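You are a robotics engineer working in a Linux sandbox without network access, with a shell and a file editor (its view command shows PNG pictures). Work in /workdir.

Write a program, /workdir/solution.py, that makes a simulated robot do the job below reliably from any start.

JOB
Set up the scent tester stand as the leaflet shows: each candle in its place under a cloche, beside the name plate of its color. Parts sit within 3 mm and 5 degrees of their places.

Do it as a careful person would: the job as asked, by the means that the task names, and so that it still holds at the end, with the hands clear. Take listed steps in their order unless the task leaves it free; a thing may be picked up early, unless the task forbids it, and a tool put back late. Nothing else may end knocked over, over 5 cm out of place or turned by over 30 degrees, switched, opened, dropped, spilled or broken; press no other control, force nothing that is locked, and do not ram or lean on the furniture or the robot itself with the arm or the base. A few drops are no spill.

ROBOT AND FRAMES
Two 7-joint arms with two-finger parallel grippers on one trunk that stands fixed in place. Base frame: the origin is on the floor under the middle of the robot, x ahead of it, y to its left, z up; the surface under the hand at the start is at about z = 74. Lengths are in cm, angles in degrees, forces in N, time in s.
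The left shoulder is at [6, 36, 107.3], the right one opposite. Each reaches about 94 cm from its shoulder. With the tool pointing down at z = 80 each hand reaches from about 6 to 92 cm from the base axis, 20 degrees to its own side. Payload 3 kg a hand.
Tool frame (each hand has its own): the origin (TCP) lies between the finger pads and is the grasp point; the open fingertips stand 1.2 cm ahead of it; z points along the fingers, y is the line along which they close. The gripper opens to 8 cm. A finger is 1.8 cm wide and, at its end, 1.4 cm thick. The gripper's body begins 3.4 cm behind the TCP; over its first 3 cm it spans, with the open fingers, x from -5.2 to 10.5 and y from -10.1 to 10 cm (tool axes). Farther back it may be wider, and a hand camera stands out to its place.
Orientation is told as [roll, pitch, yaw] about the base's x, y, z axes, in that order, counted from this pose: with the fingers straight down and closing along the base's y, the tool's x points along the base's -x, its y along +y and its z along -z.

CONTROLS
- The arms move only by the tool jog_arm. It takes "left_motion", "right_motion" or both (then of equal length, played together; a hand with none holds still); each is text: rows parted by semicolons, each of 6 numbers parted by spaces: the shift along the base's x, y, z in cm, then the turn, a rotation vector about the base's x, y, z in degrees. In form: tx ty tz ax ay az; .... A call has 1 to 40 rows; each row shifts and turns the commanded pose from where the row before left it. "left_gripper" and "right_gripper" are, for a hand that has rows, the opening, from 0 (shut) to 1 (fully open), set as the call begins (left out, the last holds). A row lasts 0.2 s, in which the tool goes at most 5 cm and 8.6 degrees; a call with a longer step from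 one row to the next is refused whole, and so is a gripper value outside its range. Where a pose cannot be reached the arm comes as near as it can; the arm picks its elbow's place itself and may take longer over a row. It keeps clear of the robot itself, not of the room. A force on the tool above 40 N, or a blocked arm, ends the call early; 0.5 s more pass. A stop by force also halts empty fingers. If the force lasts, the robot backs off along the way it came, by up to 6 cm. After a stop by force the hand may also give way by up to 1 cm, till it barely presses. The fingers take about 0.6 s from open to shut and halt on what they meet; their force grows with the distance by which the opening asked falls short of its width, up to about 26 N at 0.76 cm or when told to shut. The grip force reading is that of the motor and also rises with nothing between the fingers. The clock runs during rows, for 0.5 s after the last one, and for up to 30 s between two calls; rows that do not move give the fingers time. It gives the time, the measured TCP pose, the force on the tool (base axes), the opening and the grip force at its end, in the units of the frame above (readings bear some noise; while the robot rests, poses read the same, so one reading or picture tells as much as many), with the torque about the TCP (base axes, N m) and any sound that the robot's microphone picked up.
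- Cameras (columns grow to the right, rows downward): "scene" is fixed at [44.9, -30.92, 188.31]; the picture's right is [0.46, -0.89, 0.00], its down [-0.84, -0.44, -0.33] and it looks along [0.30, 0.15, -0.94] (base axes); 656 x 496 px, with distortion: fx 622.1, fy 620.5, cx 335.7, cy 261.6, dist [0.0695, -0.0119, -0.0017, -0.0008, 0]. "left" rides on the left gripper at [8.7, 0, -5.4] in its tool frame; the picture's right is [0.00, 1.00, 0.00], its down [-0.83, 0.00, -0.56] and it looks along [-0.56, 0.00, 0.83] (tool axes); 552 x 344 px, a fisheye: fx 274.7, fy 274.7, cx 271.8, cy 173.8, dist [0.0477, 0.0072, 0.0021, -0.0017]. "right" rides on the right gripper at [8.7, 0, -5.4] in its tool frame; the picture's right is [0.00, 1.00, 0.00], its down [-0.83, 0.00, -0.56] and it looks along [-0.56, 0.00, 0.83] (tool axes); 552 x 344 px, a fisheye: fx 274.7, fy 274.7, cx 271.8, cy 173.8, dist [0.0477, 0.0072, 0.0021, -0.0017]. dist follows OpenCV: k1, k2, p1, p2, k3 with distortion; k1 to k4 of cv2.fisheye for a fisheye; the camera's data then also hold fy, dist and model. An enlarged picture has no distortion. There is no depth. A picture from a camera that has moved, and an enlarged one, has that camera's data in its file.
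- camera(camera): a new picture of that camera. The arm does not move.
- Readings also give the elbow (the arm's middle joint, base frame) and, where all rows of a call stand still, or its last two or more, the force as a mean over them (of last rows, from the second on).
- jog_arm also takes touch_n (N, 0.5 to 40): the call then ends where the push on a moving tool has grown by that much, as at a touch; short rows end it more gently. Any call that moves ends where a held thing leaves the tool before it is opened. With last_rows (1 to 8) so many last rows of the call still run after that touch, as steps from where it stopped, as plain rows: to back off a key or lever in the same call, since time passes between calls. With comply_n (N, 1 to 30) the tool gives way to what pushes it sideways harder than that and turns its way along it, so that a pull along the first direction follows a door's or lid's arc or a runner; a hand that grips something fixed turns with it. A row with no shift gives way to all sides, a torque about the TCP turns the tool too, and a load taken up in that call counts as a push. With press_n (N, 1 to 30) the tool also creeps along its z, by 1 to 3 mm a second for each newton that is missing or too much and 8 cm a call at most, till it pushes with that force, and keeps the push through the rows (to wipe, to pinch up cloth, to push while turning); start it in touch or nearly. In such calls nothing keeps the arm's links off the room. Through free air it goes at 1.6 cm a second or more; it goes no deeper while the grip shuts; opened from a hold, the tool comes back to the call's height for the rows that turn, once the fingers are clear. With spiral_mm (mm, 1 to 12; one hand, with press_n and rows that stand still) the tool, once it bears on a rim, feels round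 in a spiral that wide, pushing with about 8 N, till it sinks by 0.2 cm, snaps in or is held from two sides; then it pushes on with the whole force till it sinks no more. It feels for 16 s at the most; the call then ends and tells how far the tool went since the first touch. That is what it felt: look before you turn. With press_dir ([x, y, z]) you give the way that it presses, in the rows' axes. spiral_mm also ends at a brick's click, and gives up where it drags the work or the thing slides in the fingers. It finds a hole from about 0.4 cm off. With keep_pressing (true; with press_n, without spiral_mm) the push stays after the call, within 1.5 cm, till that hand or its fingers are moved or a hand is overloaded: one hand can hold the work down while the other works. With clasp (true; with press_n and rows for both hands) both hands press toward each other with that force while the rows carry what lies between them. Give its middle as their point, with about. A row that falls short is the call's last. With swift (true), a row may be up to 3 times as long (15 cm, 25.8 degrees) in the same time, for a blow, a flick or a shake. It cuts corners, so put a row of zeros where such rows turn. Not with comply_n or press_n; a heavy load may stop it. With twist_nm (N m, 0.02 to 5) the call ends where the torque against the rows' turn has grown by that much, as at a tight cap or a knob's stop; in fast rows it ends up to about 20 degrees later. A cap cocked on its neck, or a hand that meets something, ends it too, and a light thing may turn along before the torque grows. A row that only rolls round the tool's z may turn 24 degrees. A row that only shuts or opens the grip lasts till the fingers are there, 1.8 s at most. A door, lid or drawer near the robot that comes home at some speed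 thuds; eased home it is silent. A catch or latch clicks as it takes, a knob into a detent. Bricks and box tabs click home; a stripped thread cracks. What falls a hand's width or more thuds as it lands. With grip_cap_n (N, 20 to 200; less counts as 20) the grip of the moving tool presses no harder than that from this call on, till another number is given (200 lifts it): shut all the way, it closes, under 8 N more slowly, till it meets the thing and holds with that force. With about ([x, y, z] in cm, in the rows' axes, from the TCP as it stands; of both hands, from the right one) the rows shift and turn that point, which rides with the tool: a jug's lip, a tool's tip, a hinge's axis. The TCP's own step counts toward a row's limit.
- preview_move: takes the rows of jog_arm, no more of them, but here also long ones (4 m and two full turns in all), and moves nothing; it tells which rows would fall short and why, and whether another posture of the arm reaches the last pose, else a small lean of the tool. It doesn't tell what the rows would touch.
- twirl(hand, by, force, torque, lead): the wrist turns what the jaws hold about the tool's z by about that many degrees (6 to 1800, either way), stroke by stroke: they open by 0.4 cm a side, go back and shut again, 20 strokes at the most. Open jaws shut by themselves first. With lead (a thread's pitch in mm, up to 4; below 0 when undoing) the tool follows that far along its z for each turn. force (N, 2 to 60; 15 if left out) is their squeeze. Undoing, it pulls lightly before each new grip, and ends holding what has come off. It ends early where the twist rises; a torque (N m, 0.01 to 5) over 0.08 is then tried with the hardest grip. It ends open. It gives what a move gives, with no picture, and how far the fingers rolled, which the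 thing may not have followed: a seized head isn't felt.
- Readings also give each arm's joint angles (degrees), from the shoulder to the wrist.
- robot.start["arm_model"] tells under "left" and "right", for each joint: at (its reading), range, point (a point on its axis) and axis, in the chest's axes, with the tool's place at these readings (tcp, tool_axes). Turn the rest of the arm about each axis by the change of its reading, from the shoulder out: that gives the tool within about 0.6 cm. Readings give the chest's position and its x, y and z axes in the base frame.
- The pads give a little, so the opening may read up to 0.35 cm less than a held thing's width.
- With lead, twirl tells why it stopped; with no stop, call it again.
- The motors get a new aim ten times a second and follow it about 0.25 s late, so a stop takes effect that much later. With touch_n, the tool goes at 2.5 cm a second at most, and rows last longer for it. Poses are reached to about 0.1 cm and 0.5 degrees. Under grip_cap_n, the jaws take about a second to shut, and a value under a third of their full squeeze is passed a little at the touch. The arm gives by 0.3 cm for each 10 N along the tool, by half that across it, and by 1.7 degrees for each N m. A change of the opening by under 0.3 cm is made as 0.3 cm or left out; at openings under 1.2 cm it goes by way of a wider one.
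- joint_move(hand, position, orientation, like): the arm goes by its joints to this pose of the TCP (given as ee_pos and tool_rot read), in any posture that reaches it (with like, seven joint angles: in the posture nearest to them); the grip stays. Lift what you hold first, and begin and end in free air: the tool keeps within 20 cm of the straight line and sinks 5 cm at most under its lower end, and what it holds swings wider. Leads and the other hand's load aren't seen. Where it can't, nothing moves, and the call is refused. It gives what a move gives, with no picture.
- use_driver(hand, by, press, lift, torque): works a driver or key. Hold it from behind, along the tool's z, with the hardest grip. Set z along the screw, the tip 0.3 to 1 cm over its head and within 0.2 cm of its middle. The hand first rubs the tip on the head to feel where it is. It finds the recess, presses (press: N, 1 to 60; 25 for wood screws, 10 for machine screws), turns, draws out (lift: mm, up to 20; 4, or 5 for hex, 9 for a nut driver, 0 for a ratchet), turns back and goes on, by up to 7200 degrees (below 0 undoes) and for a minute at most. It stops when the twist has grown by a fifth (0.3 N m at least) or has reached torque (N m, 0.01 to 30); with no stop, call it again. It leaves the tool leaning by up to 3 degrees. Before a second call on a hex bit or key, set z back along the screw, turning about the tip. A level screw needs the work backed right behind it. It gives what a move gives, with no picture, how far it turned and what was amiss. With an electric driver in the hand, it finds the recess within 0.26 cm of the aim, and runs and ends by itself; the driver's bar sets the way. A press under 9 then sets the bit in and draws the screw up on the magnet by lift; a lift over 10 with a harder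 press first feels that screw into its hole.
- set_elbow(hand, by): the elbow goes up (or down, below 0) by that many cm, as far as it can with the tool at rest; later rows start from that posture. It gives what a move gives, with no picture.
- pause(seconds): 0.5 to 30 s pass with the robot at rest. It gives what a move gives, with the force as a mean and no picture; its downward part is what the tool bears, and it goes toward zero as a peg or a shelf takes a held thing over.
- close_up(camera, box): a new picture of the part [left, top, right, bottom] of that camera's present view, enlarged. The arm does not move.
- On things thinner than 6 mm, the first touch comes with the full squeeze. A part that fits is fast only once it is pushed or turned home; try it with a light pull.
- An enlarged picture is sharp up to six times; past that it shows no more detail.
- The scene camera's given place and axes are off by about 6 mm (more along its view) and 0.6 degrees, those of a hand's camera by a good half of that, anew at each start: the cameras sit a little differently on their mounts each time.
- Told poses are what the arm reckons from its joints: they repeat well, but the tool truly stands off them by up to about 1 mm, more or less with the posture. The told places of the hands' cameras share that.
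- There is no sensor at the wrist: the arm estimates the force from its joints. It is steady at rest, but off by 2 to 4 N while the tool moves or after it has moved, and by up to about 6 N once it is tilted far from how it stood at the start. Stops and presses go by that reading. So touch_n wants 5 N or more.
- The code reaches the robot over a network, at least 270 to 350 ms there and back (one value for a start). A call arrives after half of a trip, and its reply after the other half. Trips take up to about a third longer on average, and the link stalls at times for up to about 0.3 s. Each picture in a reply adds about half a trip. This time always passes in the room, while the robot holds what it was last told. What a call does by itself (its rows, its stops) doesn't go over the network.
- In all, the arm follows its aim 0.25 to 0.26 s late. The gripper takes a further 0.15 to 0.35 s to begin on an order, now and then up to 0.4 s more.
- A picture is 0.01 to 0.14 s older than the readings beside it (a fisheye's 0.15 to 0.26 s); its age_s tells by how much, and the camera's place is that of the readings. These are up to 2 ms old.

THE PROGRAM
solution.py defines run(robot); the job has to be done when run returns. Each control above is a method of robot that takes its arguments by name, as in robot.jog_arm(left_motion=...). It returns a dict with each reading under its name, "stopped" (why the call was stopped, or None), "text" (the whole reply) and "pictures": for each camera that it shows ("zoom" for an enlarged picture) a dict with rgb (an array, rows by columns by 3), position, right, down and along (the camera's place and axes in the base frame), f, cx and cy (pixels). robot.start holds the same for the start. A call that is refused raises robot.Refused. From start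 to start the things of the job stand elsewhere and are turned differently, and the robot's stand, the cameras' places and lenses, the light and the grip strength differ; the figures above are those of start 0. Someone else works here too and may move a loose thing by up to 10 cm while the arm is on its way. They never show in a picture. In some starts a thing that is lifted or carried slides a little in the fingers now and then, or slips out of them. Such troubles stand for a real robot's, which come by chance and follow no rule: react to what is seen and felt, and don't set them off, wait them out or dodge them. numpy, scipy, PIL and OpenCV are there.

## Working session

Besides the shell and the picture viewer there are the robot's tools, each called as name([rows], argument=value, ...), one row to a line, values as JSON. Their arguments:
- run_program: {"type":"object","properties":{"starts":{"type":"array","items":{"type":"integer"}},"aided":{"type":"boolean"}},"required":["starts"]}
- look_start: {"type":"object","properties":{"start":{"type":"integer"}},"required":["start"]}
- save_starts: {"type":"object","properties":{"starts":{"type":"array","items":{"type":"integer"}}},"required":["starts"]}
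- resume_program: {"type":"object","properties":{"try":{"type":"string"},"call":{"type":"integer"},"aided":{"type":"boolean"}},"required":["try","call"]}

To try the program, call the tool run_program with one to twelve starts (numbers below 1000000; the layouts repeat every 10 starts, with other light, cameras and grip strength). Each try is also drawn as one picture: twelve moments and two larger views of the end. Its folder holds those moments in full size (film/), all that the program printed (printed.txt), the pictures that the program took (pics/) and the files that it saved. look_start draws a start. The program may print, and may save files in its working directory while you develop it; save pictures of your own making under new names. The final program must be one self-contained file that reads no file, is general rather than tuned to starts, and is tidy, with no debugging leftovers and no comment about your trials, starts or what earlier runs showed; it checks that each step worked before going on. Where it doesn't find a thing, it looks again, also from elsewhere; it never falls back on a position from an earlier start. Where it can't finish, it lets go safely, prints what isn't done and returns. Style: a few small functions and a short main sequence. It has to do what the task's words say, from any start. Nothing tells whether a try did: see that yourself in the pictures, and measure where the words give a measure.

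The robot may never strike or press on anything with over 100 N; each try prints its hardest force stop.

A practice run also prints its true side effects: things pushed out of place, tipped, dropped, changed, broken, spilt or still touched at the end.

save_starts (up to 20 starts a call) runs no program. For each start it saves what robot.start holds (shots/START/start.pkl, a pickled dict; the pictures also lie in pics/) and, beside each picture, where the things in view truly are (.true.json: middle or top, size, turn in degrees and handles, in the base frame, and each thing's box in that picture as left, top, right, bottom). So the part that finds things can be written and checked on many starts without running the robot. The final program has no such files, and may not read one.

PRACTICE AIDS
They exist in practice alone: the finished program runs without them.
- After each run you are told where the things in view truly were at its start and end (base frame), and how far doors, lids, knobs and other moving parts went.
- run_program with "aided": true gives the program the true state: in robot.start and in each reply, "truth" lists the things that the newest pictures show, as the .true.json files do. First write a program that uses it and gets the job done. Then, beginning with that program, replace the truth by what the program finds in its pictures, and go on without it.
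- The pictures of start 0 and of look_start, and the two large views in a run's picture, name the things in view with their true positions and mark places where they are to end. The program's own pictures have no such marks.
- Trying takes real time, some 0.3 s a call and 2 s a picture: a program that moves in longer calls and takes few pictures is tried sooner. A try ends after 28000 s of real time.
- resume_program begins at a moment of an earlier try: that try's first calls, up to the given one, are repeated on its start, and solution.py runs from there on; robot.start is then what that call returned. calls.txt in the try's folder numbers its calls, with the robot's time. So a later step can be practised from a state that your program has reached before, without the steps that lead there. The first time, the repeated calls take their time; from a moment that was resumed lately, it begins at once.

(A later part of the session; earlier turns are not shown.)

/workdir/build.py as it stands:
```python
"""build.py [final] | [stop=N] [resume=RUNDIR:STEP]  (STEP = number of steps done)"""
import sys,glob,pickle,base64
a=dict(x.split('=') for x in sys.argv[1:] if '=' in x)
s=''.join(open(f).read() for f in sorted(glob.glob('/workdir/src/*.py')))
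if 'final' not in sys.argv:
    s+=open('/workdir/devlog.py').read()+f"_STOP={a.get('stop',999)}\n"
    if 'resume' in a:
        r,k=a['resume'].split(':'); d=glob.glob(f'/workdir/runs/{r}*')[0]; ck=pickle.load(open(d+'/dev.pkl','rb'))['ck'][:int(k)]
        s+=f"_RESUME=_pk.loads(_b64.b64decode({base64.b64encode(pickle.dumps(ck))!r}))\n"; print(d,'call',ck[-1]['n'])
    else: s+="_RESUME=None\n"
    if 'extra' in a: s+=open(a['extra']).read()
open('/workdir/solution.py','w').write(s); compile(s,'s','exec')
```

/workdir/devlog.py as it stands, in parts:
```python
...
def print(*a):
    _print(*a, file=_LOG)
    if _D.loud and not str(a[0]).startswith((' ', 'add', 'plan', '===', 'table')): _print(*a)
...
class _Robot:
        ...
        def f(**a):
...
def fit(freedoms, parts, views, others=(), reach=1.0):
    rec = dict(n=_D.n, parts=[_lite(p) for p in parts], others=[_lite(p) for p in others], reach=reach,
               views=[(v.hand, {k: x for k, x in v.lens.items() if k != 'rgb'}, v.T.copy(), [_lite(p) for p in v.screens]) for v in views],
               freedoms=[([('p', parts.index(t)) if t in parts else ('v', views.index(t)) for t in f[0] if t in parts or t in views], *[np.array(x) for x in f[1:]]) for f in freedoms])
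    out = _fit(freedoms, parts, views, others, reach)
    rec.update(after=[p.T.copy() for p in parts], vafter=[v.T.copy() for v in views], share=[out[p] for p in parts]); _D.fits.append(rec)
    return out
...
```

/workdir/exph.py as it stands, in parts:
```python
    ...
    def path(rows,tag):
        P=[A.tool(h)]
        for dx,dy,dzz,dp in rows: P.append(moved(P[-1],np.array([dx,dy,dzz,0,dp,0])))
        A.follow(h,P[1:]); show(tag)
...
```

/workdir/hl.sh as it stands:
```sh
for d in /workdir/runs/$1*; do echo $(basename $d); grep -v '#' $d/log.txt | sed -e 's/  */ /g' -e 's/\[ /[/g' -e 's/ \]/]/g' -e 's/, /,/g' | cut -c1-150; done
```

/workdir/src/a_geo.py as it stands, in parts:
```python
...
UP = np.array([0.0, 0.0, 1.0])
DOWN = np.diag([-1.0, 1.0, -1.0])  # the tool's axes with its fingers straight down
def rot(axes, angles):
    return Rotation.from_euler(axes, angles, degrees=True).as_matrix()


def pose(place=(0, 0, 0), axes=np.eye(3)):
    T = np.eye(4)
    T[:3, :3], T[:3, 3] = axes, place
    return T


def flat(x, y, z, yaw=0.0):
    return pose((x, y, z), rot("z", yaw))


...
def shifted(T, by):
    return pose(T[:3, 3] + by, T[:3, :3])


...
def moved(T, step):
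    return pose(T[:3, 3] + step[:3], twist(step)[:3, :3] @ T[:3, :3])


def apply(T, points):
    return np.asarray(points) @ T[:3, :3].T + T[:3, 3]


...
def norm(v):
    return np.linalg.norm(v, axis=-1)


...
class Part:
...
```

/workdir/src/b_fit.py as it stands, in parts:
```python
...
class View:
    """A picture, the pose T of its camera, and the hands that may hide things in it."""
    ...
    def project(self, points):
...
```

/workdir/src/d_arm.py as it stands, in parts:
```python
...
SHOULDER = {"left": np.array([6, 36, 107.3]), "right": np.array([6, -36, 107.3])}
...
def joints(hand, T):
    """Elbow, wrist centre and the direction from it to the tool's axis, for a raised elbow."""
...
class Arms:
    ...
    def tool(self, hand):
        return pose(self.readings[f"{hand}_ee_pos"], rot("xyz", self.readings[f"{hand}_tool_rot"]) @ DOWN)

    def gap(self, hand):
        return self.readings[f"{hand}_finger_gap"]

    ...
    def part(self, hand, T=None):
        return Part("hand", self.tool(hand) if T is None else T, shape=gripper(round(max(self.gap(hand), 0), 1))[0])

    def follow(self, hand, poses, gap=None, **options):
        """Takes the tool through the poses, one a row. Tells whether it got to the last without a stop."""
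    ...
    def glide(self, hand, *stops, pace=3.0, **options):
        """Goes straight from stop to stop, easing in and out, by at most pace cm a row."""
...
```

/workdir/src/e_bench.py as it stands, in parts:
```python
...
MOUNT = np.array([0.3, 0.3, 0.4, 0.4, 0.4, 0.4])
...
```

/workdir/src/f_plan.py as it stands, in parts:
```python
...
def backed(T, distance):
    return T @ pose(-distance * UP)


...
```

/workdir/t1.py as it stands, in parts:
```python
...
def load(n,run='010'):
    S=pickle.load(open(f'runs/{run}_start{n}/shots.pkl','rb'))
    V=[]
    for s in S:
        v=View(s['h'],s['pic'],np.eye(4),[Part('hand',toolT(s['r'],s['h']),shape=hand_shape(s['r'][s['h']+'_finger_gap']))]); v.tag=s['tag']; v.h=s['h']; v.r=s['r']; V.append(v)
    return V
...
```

```bash
cd /workdir; sh hl.sh 025 | sed -e 's/^\( at [^(]*\).*/\1/'
```

```text
025_start131
 var -9.0 34.0 18 1.8 0.07 20 1.0 0.3 -0.25
 at [-0.01 0.01 -0.03] [0.4 1. 0.] 2.49 0.0 
 shut [-0.12 0.05 0.04] [-6.1 -0.7 2.5] 1.29 18.0 ([90.9,-9.0,76.9],1,[74.6,79.2],('LR',[74.3,74.5]),1.65) 
 lift [-0.08 -0.17 0.77] [-5.7 1.8 -3.1] 1.05 17.7 ([91.0,-9.2,77.2],2,[74.6,79.7],('LR',[74.9,74.6]),1.26) 
 out [-1.54 -0.21 2.38] [1.6 0.4 -1.5] 0.0 30.8 ([90.9,-9.0,76.9],0,[74.6,79.2],('LR',[75.0,74.9]),-1.14) the held thing left the tool;
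025_start132
 var -9.0 34.0 18 1.8 0.07 20 1.0 0.3 -0.1
 at [0.03 -0.03 0.02] [0. -0.9 0.8] 2.4 0.2 
 shut [-0.05 0.04 0.07] [-6.3 -0.8 3.6] 1.32 17.1 ([90.9,-9.0,76.9],1,[74.6,79.2],('LR',[74.7,74.6]),1.65) 
 lift [-0.09 -0.11 0.69] [-6.3 0.4 -2.5] 1.17 16.9 ([90.9,-9.1,77.3],1,[74.6,79.9],('LR',[75.3,74.8]),1.45) 
 out [-2.51 -0.13 3.68] [-1.4 0.9 0.7] 0.0 13.9 ([90.9,-9.0,76.9],1,[74.6,79.2],('LR',[74.6,74.6]),-2.75) the held thing left the tool;
025_start135
 var -9.0 34.0 18 1.8 0.07 20 1.0 0.3 -0.25
 at [-0.06 0. -0.03] [-2.1 1.1 1.1] 2.41 0.1 
 shut [-0.08 0.01 0.08] [-10.6 -1.2 3.8] 1.29 20.1 ([90.9,-9.0,76.9],1,[74.6,79.2],('LR',[74.6,74.4]),1.63) 
 lift [-0.19 -0.14 0.68] [-9.8 1.9 -4.5] 1.19 20.0 ([90.9,-9.1,77.4],3,[74.6,80.1],('LR',[75.4,74.5]),1.48) 
 out [-2.3 -0.25 3.37] [-1.3 1.5 -0.3] 0.0 18.5 ([87.5,-9.0,76.0],93,[75.6,76.4],('LR',[76.1,76.0]),-1.72) the held thing left the tool;
025_start136
 var -9.0 34.0 18 1.8 0.07 20 1.0 0.3 -0.25
 at [-0.02 -0.01 0.02] [1. -0.4 -0.6] 2.39 0.0 
 shut [-0.1 0. 0.13] [-6.5 -2.4 1.3] 1.25 16.2 ([90.9,-9.0,76.9],2,[74.6,79.2],('LR',[74.4,74.5]),1.58) 
 lift [-0.06 -0.19 0.82] [-5.4 -0.7 -2.7] 1.18 18.2 ([91.0,-9.2,77.4],2,[74.7,80.0],('LR',[75.3,74.6]),1.39) 
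 out [-2.55 -0.18 3.6] [1.3 0. -1.6] 0.0 33.9 ([88.1,-9.1,75.4],120,[74.0,76.8],('LR',[76.5,76.4]),-2.86) the held thing left the tool;
025_start141
 var -9.0 34.0 18 1.8 0.07 20 1.0 0.3 -0.1
 at [0.01 0. -0.02] [0.2 -1.4 1.6] 2.51 0.1 
 shut [-0.09 0.02 0.02] [-7.2 -3.4 2.9] 1.32 17.1 ([90.9,-9.0,76.9],1,[74.6,79.2],('LR',[74.6,74.5]),1.68) 
 lift [-0.15 0.09 1.38] [-6. -0.2 5.6] 0.0 5.5 ([91.1,-9.0,76.9],7,[74.6,79.2],('LR',[74.5,74.6]),0.41) 
 out [0.12 0.03 1.63] [-0.9 -1.3 1.4] 0.0 29.6 ([91.1,-9.0,76.9],6,[74.6,79.2],('LR',[74.4,74.6]),0.37) the held thing left the tool;
025_start142
 var -9.0 34.0 18 1.8 0.07 20 1.0 0.3 -0.25
 at [0.03 0.01 0.08] [1.5 1.4 0.5] 2.4 0.1 
 shut [-0.15 0.05 0.12] [-5.5 0.6 2.2] 1.24 18.4 ([90.9,-9.0,76.9],2,[74.6,79.2],('LR',[74.7,74.6]),1.56) 
 lift [-0.05 -0.07 1.53] [-0.9 1.8 0.7] 0.0 2.0 ([91.1,-9.1,76.9],6,[74.6,79.2],('LR',[74.7,74.6]),0.34) the held thing left the tool;
 out [-2.63 -0.04 4.2] [1.8 1.4 -2.8] 0.0 2.2 ([90.9,-9.1,76.9],0,[74.6,79.2],('LR',[74.6,74.5]),-3.27) 
```

```bash
cd /workdir
python - <<'EOF'
from dv import *
def view(f):
    j=json.load(open(f[:-3]+'json')); j['rgb']=cv2.imread(f)[:,:,::-1].copy(); return View('right',j)
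from scipy.optimize import least_squares
a=view(sorted(glob.glob('/workdir/runs/020_start101/pics/*right.png'))[2]); b=view('/workdir/runs/016_start100/pics/070_right.png')
def res(p):
    c=p[:3]; d=np.array([np.sin(p[3]),np.cos(p[3]),0])
    return np.r_[a.project(c+[0,-9,0])-np.array([577,367])/1.8,b.project(c+[0,-14,0])-np.array([528,204])/1.8,a.project(c+[0,-9,0]+p[4]*d)-np.array([632,0])/1.8,b.project(c+[0,-14,0]+p[5]*d)-np.array([541,0])/1.8]
r=least_squares(res,[94,0,76,0,8,8]); print(r.x,r.fun)
EOF
python - <<'EOF'
import cv2,numpy as np
im=cv2.imread('/workdir/shots/1/pics/000_scene.png') if __import__('os').path.exists('/workdir/shots/1/pics/000_scene.png') else None
import glob
ims=[cv2.resize(np.clip(cv2.imread(glob.glob(f'/workdir/shots/{n}/pics/*scene.png')[0])[60:280,150:470]*1.4,0,255).astype(np.uint8),None,fx=1.7,fy=1.7,interpolation=cv2.INTER_CUBIC) for n in (1,2,5,6)]
cv2.imwrite('/workdir/tmp/a.png',np.vstack([np.hstack(ims[:2]),np.hstack(ims[2:])]))
EOF
```

```text
[93.739  1.73  76.993  0.12   9.036  7.493] [ -5.606   8.29    8.965 -13.963  -7.803  -0.724  15.155   1.976]
```

View /workdir/tmp/a.png

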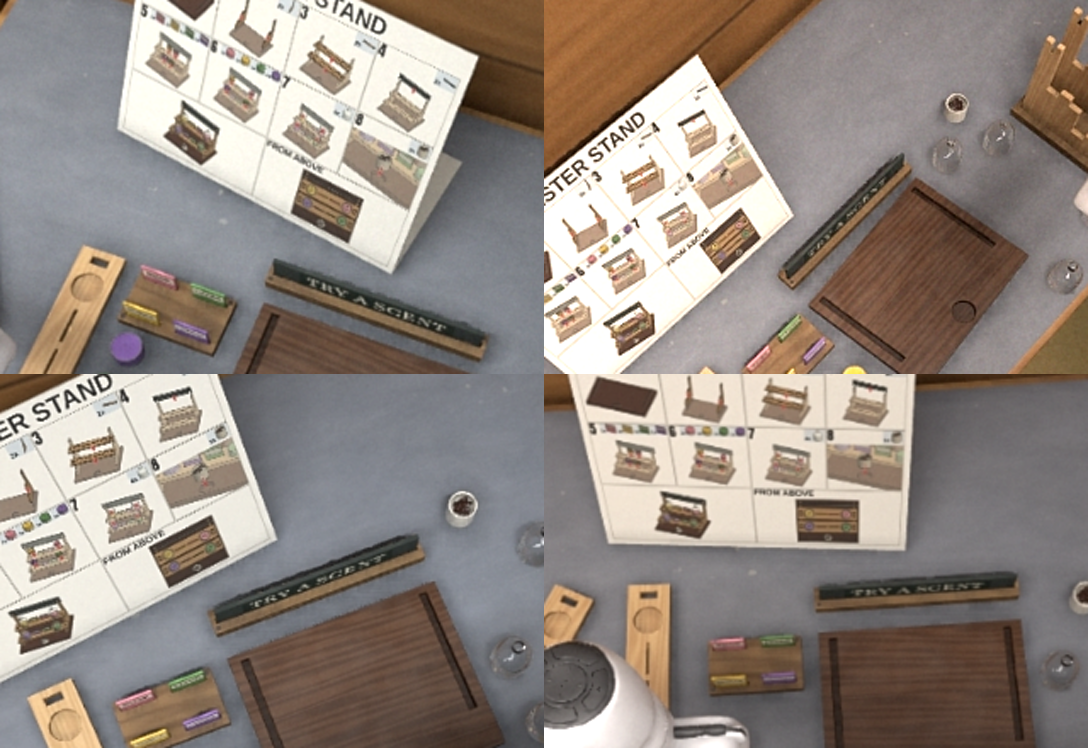

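```bash
cd /workdir; python - <<'EOF'
from dv import *
def ray(n,px):
    j=json.load(open(glob.glob(f'/workdir/shots/{n}/pics/*scene.json')[0])); K=np.array([[j['f'],0,j['cx']],[0,j.get('fy',j['f']),j['cy']],[0,0,1]])
    u=cv2.undistortPoints(np.array([[np.array(px)/1.7+[150,60]]],float),K,np.array(j['dist'],float))[0,0]
    d=u[0]*np.array(j['right'])+u[1]*np.array(j['down'])+np.array(j['along']); p=np.array(j['position']); return (p+d*(74-p[2])/d[2]).round(1)
for n,a,b,c in ((1,(393,272),(119,129),(266,287)),(2,(793-544,216),(0+3,0),(786-544,289)),(5,(276,167),(0,300),(218,260)),(6,(361,175),(64,170),(272,238))): print(n,ray(n,a),ray(n,b),'rack front-left',ray(n,c))
EOF
cat > exph.py <<'EOF'

def run(robot):
    A=Arms(robot); h='right'; tr=robot.start['truth']; tr=tr['things'] if isinstance(tr,dict) else tr
    y0=[t for t in tr if 'header' in t['name']][0]['centre'][1]
    rng=np.random.default_rng(int(robot.start['pictures']['scene']['rgb'].sum()))
    roll,psi,dz,push,cap,lift,oy,by=35,14,2.55,0.05,20,1.0,0,-.07
    pad=np.array([(a,0,b) for a in np.linspace(-.9,.9,19) for b in np.linspace(-.7,1.2,20)])
    for t in np.arange(5,45,.5):
        R=rot('z',-psi)@rot('y',-t)@rot('x',roll)@rot('z',-90)@DOWN; Y=rot('z',-psi)@rot('y',-t); q=pad@R.T; yt=Y[:,0]; g=1.5
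        corner=q[q[:,2].argmin()]
        for _ in range(4): g=(.6+q[:,0].max()-q[q[:,2]-corner[2]+g*yt[2]<=dz][:,0].min())/yt[0]
        T=pose((90.6+push-q[:,0].max()+g/2*yt[0],y0+oy,79.2-dz-corner[2]+g/2*yt[2]),R)
        if norm(joints(h,T)[1]-SHOULDER[h])<71.55: break
    print(' var',y0,t,roll,psi,dz,push,cap,lift,oy,by,round(g,2))
    def side(r,q):
        v=View(h,r['pictures'][h],screens=[A.part(h)]); p=Part('header',pose(q['centre'],rot('z',q['yaw']+90)@rot('y',-q['tilt'])@rot('z',-90))@pose(-2.3*UP)); rk=Part('header rack',flat(90.9,y0,74.2,-90))
        fit([([p],np.array([.1,.1,.2,1,2,.3]),p.T@pose(3*UP)),([v],MOUNT/2)],[p,rk],[v],reach=.8); return apply(p.T,[[-13.5,0,0],[13.5,0,0]])[:,2].round(1).tolist()
    def show(tag):
        r=robot.camera(camera=h); q=r['truth']; q=q['things'] if isinstance(q,dict) else q; q=[x for x in q if 'header' in x['name']]
        P=A.tool(h); up=P[:3,:3]@R.T@Y[:,2]
        print(' ',tag,(P[:3,3]-T[:3,3]).round(2),np.array(A.readings[h+'_contact_force']),A.gap(h),q and (q[0]['centre'],q[0]['tilt'],q[0]['yaw'],q[0]['foot_top_z'],side(r,q[0]),round(float(2.3-((P[:3,3]+P[:3,:3]@R.T@corner)-q[0]['centre'])@up),2)),(A.readings['stopped'] or '')[30:60])
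    def path(rows,tag):
        P=[A.tool(h)]
        for dx,dy,dzz,dp,dq in rows: P.append(moved(P[-1],np.array([dx,dy,dzz,0,dp,dq])))
        A.follow(h,P[1:]); show(tag)
    A.glide(h,shifted(backed(T,12),12*UP),shifted(T,4*UP-[1.5,0,0]),gap=g+1.2,grip_cap_n=int(cap)); A.glide(h,T,pace=.5); A.follow(h,[A.tool(h)],0); show('shut')
    path([(.03,by,lift/2,0,0),(.03,0,lift/2,0,0)],'lift'); path([(-.4,0,.25,1,0.5)]*4,'lean'); path([(-.7,0,.8,1,2)]*3,'out')
EOF
python build.py extra=exph.py
```

```text
1 [96.7 -9.4 74. ] [103.3  32.   74. ] rack front-left [88.9  4.8 74. ]
2 [98.5 -3.3 74. ] [157.5  -3.1  74. ] rack front-left [90.5  6.4 74. ]
5 [98.6 -6.7 74. ] [94.5 31.7 74. ] rack front-left [89.6  4.7 74. ]
6 [96.6 -8.1 74. ] [100.   33.5  74. ] rack front-left [88.1  4.9 74. ]
```

run_program(starts=[131,132,141,142], aided=true)

```text
start 131: the program ran to its end; ended at 21 s after 10 calls; force stops 0; side effects: none; picture: runs/026_start131/film.png
truly, at the start (base frame, cm): walnut stand base middle [75.7, -10.0, 74.8], turned -89.0 degrees; stepped side middle [75.4, -44.3, 83.5], turned -90.0 degrees; stepped side middle [75.4, -50.7, 83.5], turned -90.0 degrees; tester tier middle [72.4, 25.2, 74.6], turned 2.0 degrees; tester tier middle [81.9, 43.3, 74.6], turned 32.0 degrees; header board middle [90.9, -9.0, 76.9], turned -90.0 degrees; purple tester candle middle [74.9, 17.1, 75.2], turned -79.0 degrees; glass cloche middle [59.2, -27.6, 77.2], turned 176.0 degrees; purple name plate middle [79.3, 10.5, 76.6], turned -90.0 degrees; green tester candle middle [69.0, 17.4, 75.2], turned -178.0 degrees; glass cloche middle [62.8, -35.5, 77.2], turned -49.0 degrees; green name plate middle [84.5, 10.5, 76.6], turned -90.0 degrees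; yellow tester candle middle [71.1, 8.6, 75.2], turned -44.0 degrees; glass cloche middle [85.9, -30.6, 77.2], turned -108.0 degrees; yellow name plate middle [79.3, 17.1, 76.6], turned -90.0 degrees; pink tester candle middle [60.1, 7.6, 75.2], turned 98.0 degrees
truly, at the end (base frame, cm): walnut stand base middle [75.7, -10.0, 74.8], turned -89.0 degrees; stepped side middle [75.4, -44.3, 83.5], turned -90.0 degrees; stepped side middle [75.4, -50.7, 83.5], turned -90.0 degrees; tester tier middle [72.4, 25.2, 74.6], turned 2.0 degrees; tester tier middle [81.9, 43.3, 74.6], turned 32.0 degrees; header board middle [92.4, -9.3, 76.1], turned -108.0 degrees; purple tester candle middle [74.9, 17.1, 75.2], turned -79.0 degrees; glass cloche middle [59.2, -27.6, 77.2], turned 176.0 degrees; purple name plate middle [79.3, 10.5, 76.6], turned -90.0 degrees; green tester candle middle [69.0, 17.4, 75.2], turned -178.0 degrees; glass cloche middle [62.8, -35.5, 77.2], turned -49.0 degrees; green name plate middle [84.5, 10.5, 76.6], turned -90.0 degrees; yellow tester candle middle [71.1, 8.6, 75.2], turned -44.0 degrees; glass cloche middle [85.9, -30.6, 77.2], turned -108.0 degrees; yellow name plate middle [79.3, 17.1, 76.6], turned -90.0 degrees; pink tester candle middle [60.1, 7.6, 75.2], turned 98.0 degrees

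start 132: the program ran to its end; ended at 22 s after 10 calls; force stops 0; side effects: bar header is still touched; picture: runs/026_start132/film.png
truly, at the start (base frame, cm): walnut stand base middle [75.5, -9.4, 74.8], turned -85.0 degrees; stepped side middle [75.4, -44.3, 83.5], turned -90.0 degrees; stepped side middle [75.4, -50.7, 83.5], turned -90.0 degrees; tester tier middle [76.5, 25.4, 74.6], turned 3.0 degrees; tester tier middle [75.3, 40.9, 74.6], turned 29.0 degrees; header board middle [90.9, -9.0, 76.9], turned -90.0 degrees; purple tester candle middle [73.4, 15.4, 75.2], turned -103.0 degrees; glass cloche middle [59.0, -25.2, 77.2], turned 2.0 degrees; purple name plate middle [79.3, 10.5, 76.6], turned -90.0 degrees; green tester candle middle [62.7, 14.9, 75.2], turned -103.0 degrees; glass cloche middle [61.7, -37.4, 77.2], turned 156.0 degrees; green name plate middle [84.5, 10.5, 76.6], turned -90.0 degrees; yellow tester candle middle [72.1, 9.4, 75.2], turned 7.0 degrees; glass cloche middle [86.5, -28.9, 77.2], turned -87.0 degrees; yellow name plate middle [79.3, 17.1, 76.6], turned -90.0 degrees; pink tester candle middle [56.5, 7.8, 75.2], turned 91.0 degrees
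truly, at the end (base frame, cm): walnut stand base middle [75.5, -9.4, 74.8], turned -85.0 degrees; stepped side middle [75.4, -44.3, 83.5], turned -90.0 degrees; stepped side middle [75.4, -50.7, 83.5], turned -90.0 degrees; tester tier middle [76.5, 25.4, 74.6], turned 3.0 degrees; tester tier middle [75.3, 40.9, 74.6], turned 29.0 degrees; header board middle [88.1, -9.0, 80.6], turned -96.0 degrees; purple tester candle middle [73.4, 15.4, 75.2], turned -103.0 degrees; glass cloche middle [59.0, -25.2, 77.2], turned 2.0 degrees; purple name plate middle [79.3, 10.5, 76.6], turned -90.0 degrees; green tester candle middle [62.7, 14.9, 75.2], turned -103.0 degrees; glass cloche middle [61.7, -37.4, 77.2], turned 156.0 degrees; green name plate middle [84.5, 10.5, 76.6], turned -90.0 degrees; yellow tester candle middle [72.1, 9.4, 75.2], turned 7.0 degrees; glass cloche middle [86.5, -28.9, 77.2], turned -87.0 degrees; yellow name plate middle [79.3, 17.1, 76.6], turned -90.0 degrees; pink tester candle middle [56.5, 7.8, 75.2], turned 91.0 degrees

start 141: the program ran to its end; ended at 20 s after 10 calls; force stops 0; side effects: bar header is still touched; picture: runs/026_start141/film.png
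truly, at the start (base frame, cm): walnut stand base middle [75.7, -10.0, 74.8], turned -89.0 degrees; stepped side middle [75.4, -44.3, 83.5], turned -90.0 degrees; stepped side middle [75.4, -50.7, 83.5], turned -90.0 degrees; tester tier middle [72.4, 25.2, 74.6], turned 2.0 degrees; tester tier middle [81.9, 43.3, 74.6], turned 32.0 degrees; header board middle [90.9, -9.0, 76.9], turned -90.0 degrees; purple tester candle middle [74.9, 17.1, 75.2], turned -79.0 degrees; glass cloche middle [59.2, -27.6, 77.2], turned 176.0 degrees; purple name plate middle [79.3, 10.5, 76.6], turned -90.0 degrees; green tester candle middle [69.0, 17.4, 75.2], turned -178.0 degrees; glass cloche middle [62.8, -35.5, 77.2], turned -49.0 degrees; green name plate middle [84.5, 10.5, 76.6], turned -90.0 degrees; yellow tester candle middle [71.1, 8.6, 75.2], turned -44.0 degrees; glass cloche middle [85.9, -30.6, 77.2], turned -108.0 degrees; yellow name plate middle [79.3, 17.1, 76.6], turned -90.0 degrees; pink tester candle middle [60.1, 7.6, 75.2], turned 98.0 degrees
truly, at the end (base frame, cm): walnut stand base middle [75.7, -10.0, 74.8], turned -89.0 degrees; stepped side middle [75.4, -44.3, 83.5], turned -90.0 degrees; stepped side middle [75.4, -50.7, 83.5], turned -90.0 degrees; tester tier middle [72.4, 25.2, 74.6], turned 2.0 degrees; tester tier middle [81.9, 43.3, 74.6], turned 32.0 degrees; header board middle [88.5, -9.1, 80.5], turned -97.0 degrees; purple tester candle middle [74.9, 17.1, 75.2], turned -79.0 degrees; glass cloche middle [59.2, -27.6, 77.2], turned 176.0 degrees; purple name plate middle [79.3, 10.5, 76.6], turned -90.0 degrees; green tester candle middle [69.0, 17.4, 75.2], turned -178.0 degrees; glass cloche middle [62.8, -35.5, 77.2], turned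 -49.0 degrees; green name plate middle [84.5, 10.5, 76.6], turned -90.0 degrees; yellow tester candle middle [71.1, 8.6, 75.2], turned -44.0 degrees; glass cloche middle [85.9, -30.6, 77.2], turned -108.0 degrees; yellow name plate middle [79.3, 17.1, 76.6], turned -90.0 degrees; pink tester candle middle [60.1, 7.6, 75.2], turned 98.0 degrees

start 142: the program ran to its end; ended at 20 s after 10 calls; force stops 0; side effects: bar header is still touched; picture: runs/026_start142/film.png
truly, at the start (base frame, cm): walnut stand base middle [75.5, -9.4, 74.8], turned -85.0 degrees; stepped side middle [75.4, -44.3, 83.5], turned -90.0 degrees; stepped side middle [75.4, -50.7, 83.5], turned -90.0 degrees; tester tier middle [76.5, 25.4, 74.6], turned 3.0 degrees; tester tier middle [75.3, 40.9, 74.6], turned 29.0 degrees; header board middle [90.9, -9.0, 76.9], turned -90.0 degrees; purple tester candle middle [73.4, 15.4, 75.2], turned -103.0 degrees; glass cloche middle [59.0, -25.2, 77.2], turned 2.0 degrees; purple name plate middle [79.3, 10.5, 76.6], turned -90.0 degrees; green tester candle middle [62.7, 14.9, 75.2], turned -103.0 degrees; glass cloche middle [61.7, -37.4, 77.2], turned 156.0 degrees; green name plate middle [84.5, 10.5, 76.6], turned -90.0 degrees; yellow tester candle middle [72.1, 9.4, 75.2], turned 7.0 degrees; glass cloche middle [86.5, -28.9, 77.2], turned -87.0 degrees; yellow name plate middle [79.3, 17.1, 76.6], turned -90.0 degrees; pink tester candle middle [56.5, 7.8, 75.2], turned 91.0 degrees
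truly, at the end (base frame, cm): walnut stand base middle [75.5, -9.4, 74.8], turned -85.0 degrees; stepped side middle [75.4, -44.3, 83.5], turned -90.0 degrees; stepped side middle [75.4, -50.7, 83.5], turned -90.0 degrees; tester tier middle [76.5, 25.4, 74.6], turned 3.0 degrees; tester tier middle [75.3, 40.9, 74.6], turned 29.0 degrees; header board middle [88.3, -9.1, 80.3], turned -96.0 degrees; purple tester candle middle [73.4, 15.4, 75.2], turned -103.0 degrees; glass cloche middle [59.0, -25.2, 77.2], turned 2.0 degrees; purple name plate middle [79.3, 10.5, 76.6], turned -90.0 degrees; green tester candle middle [62.7, 14.9, 75.2], turned -103.0 degrees; glass cloche middle [61.7, -37.4, 77.2], turned 156.0 degrees; green name plate middle [84.5, 10.5, 76.6], turned -90.0 degrees; yellow tester candle middle [72.1, 9.4, 75.2], turned 7.0 degrees; glass cloche middle [86.5, -28.9, 77.2], turned -87.0 degrees; yellow name plate middle [79.3, 17.1, 76.6], turned -90.0 degrees; pink tester candle middle [56.5, 7.8, 75.2], turned 91.0 degrees
```

```bash
cd /workdir; sh hl.sh 026
```

```text
026_start131
 var -9.0 29.5 35 14 2.55 0.05 20 1.0 0 -0.07 1.94
 shut [-0.24 0.06 -0.15] [-10.2 -2.4 2.8] 1.56 ([90.8,-9.0,76.9],4,-90.0,[74.6,79.2],[74.6,74.5],2.45) 
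 lift [-0.34 0.1 0.53] [-9.6 -0.2 -4.6] 1.47 ([90.7,-9.0,77.5],6,-90.0,[75.1,79.8],[75.3,75.1],2.38) 
 lean [-1.38 -0.06 1.92] [1.1 1. -1.4] 0.0 ([92.4,-9.3,76.1],90,-108.0,[75.8,76.4],[76.0,76.0],-1.34) the held thing left the tool;
 out [-3.5 -0.03 4.3] [0.8 1.5 1.1] 0.0 ([92.4,-9.3,76.1],90,-108.0,[75.8,76.4],[76.0,76.0],-4.31) 
026_start132
 var -9.0 29.5 35 14 2.55 0.05 20 1.0 0 -0.07 1.94
 shut [-0.24 0.06 -0.12] [-11.6 -1. 1.7] 1.54 ([90.8,-9.0,76.9],5,-90.0,[74.6,79.2],[74.5,74.5],2.43) 
 lift [-0.23 0.01 0.6] [-10.3 -1.3 -4.2] 1.53 ([90.8,-9.0,77.5],4,-90.0,[75.2,79.8],[75.3,75.1],2.33) 
 lean [-1.52 -0.07 2.03] [0.3 0.6 -0.9] 0.55 ([90.3,-9.1,78.2],26,-102.0,[75.9,80.5],[76.1,76.1],1.31) 
 out [-3.67 -0.07 4.41] [1.1 0. -0.5] 0.55 ([88.1,-9.0,80.6],23,-96.0,[78.1,83.0],[78.4,78.6],1.35) 
026_start141
 var -9.0 29.5 35 14 2.55 0.05 20 1.0 0 -0.07 1.94
 shut [-0.25 0.08 -0.] [-10.1 -4. 2.6] 1.54 ([90.8,-9.0,76.9],4,-90.0,[74.6,79.2],[74.6,74.5],2.31) 
 lift [-0.29 0.07 0.72] [-10.1 -1.5 -2.9] 1.51 ([90.8,-9.0,77.4],5,-90.0,[75.1,79.8],[75.1,75.0],2.1) 
 lean [-1.09 -0.07 1.77] [0.5 -1.2 -1.1] 0.57 ([90.7,-9.2,78.1],27,-103.0,[75.8,80.4],[76.1,76.0],1.46) the held thing left the tool;
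 out [-3.21 -0.05 4.15] [1.9 -3. -0.5] 0.57 ([88.5,-9.1,80.5],24,-97.0,[78.1,82.8],[78.3,78.4],1.51) 
026_start142
 var -9.0 29.5 35 14 2.55 0.05 20 1.0 0 -0.07 1.94
 shut [-0.3 -0.02 -0.15] [-10.3 0.2 2.5] 1.47 ([90.7,-9.0,76.9],6,-90.0,[74.6,79.2],[74.5,74.4],2.48) 
 lift [-0.34 -0.02 -0.13] [1.2 3.6 -17.] 1.42 ([90.7,-9.0,76.9],6,-90.0,[74.6,79.2],[74.5,74.6],2.44) 
 lean [-1.42 -0.16 1.9] [1.1 1.8 -0.6] 0.56 ([90.5,-9.2,78.0],26,-102.0,[75.8,80.2],[76.0,75.9],1.21) the held thing left the tool;
 out [-3.48 -0.15 4.29] [2.2 1.3 -2.] 0.56 ([88.3,-9.1,80.3],23,-96.0,[78.0,82.7],[78.2,78.2],1.18) 
```

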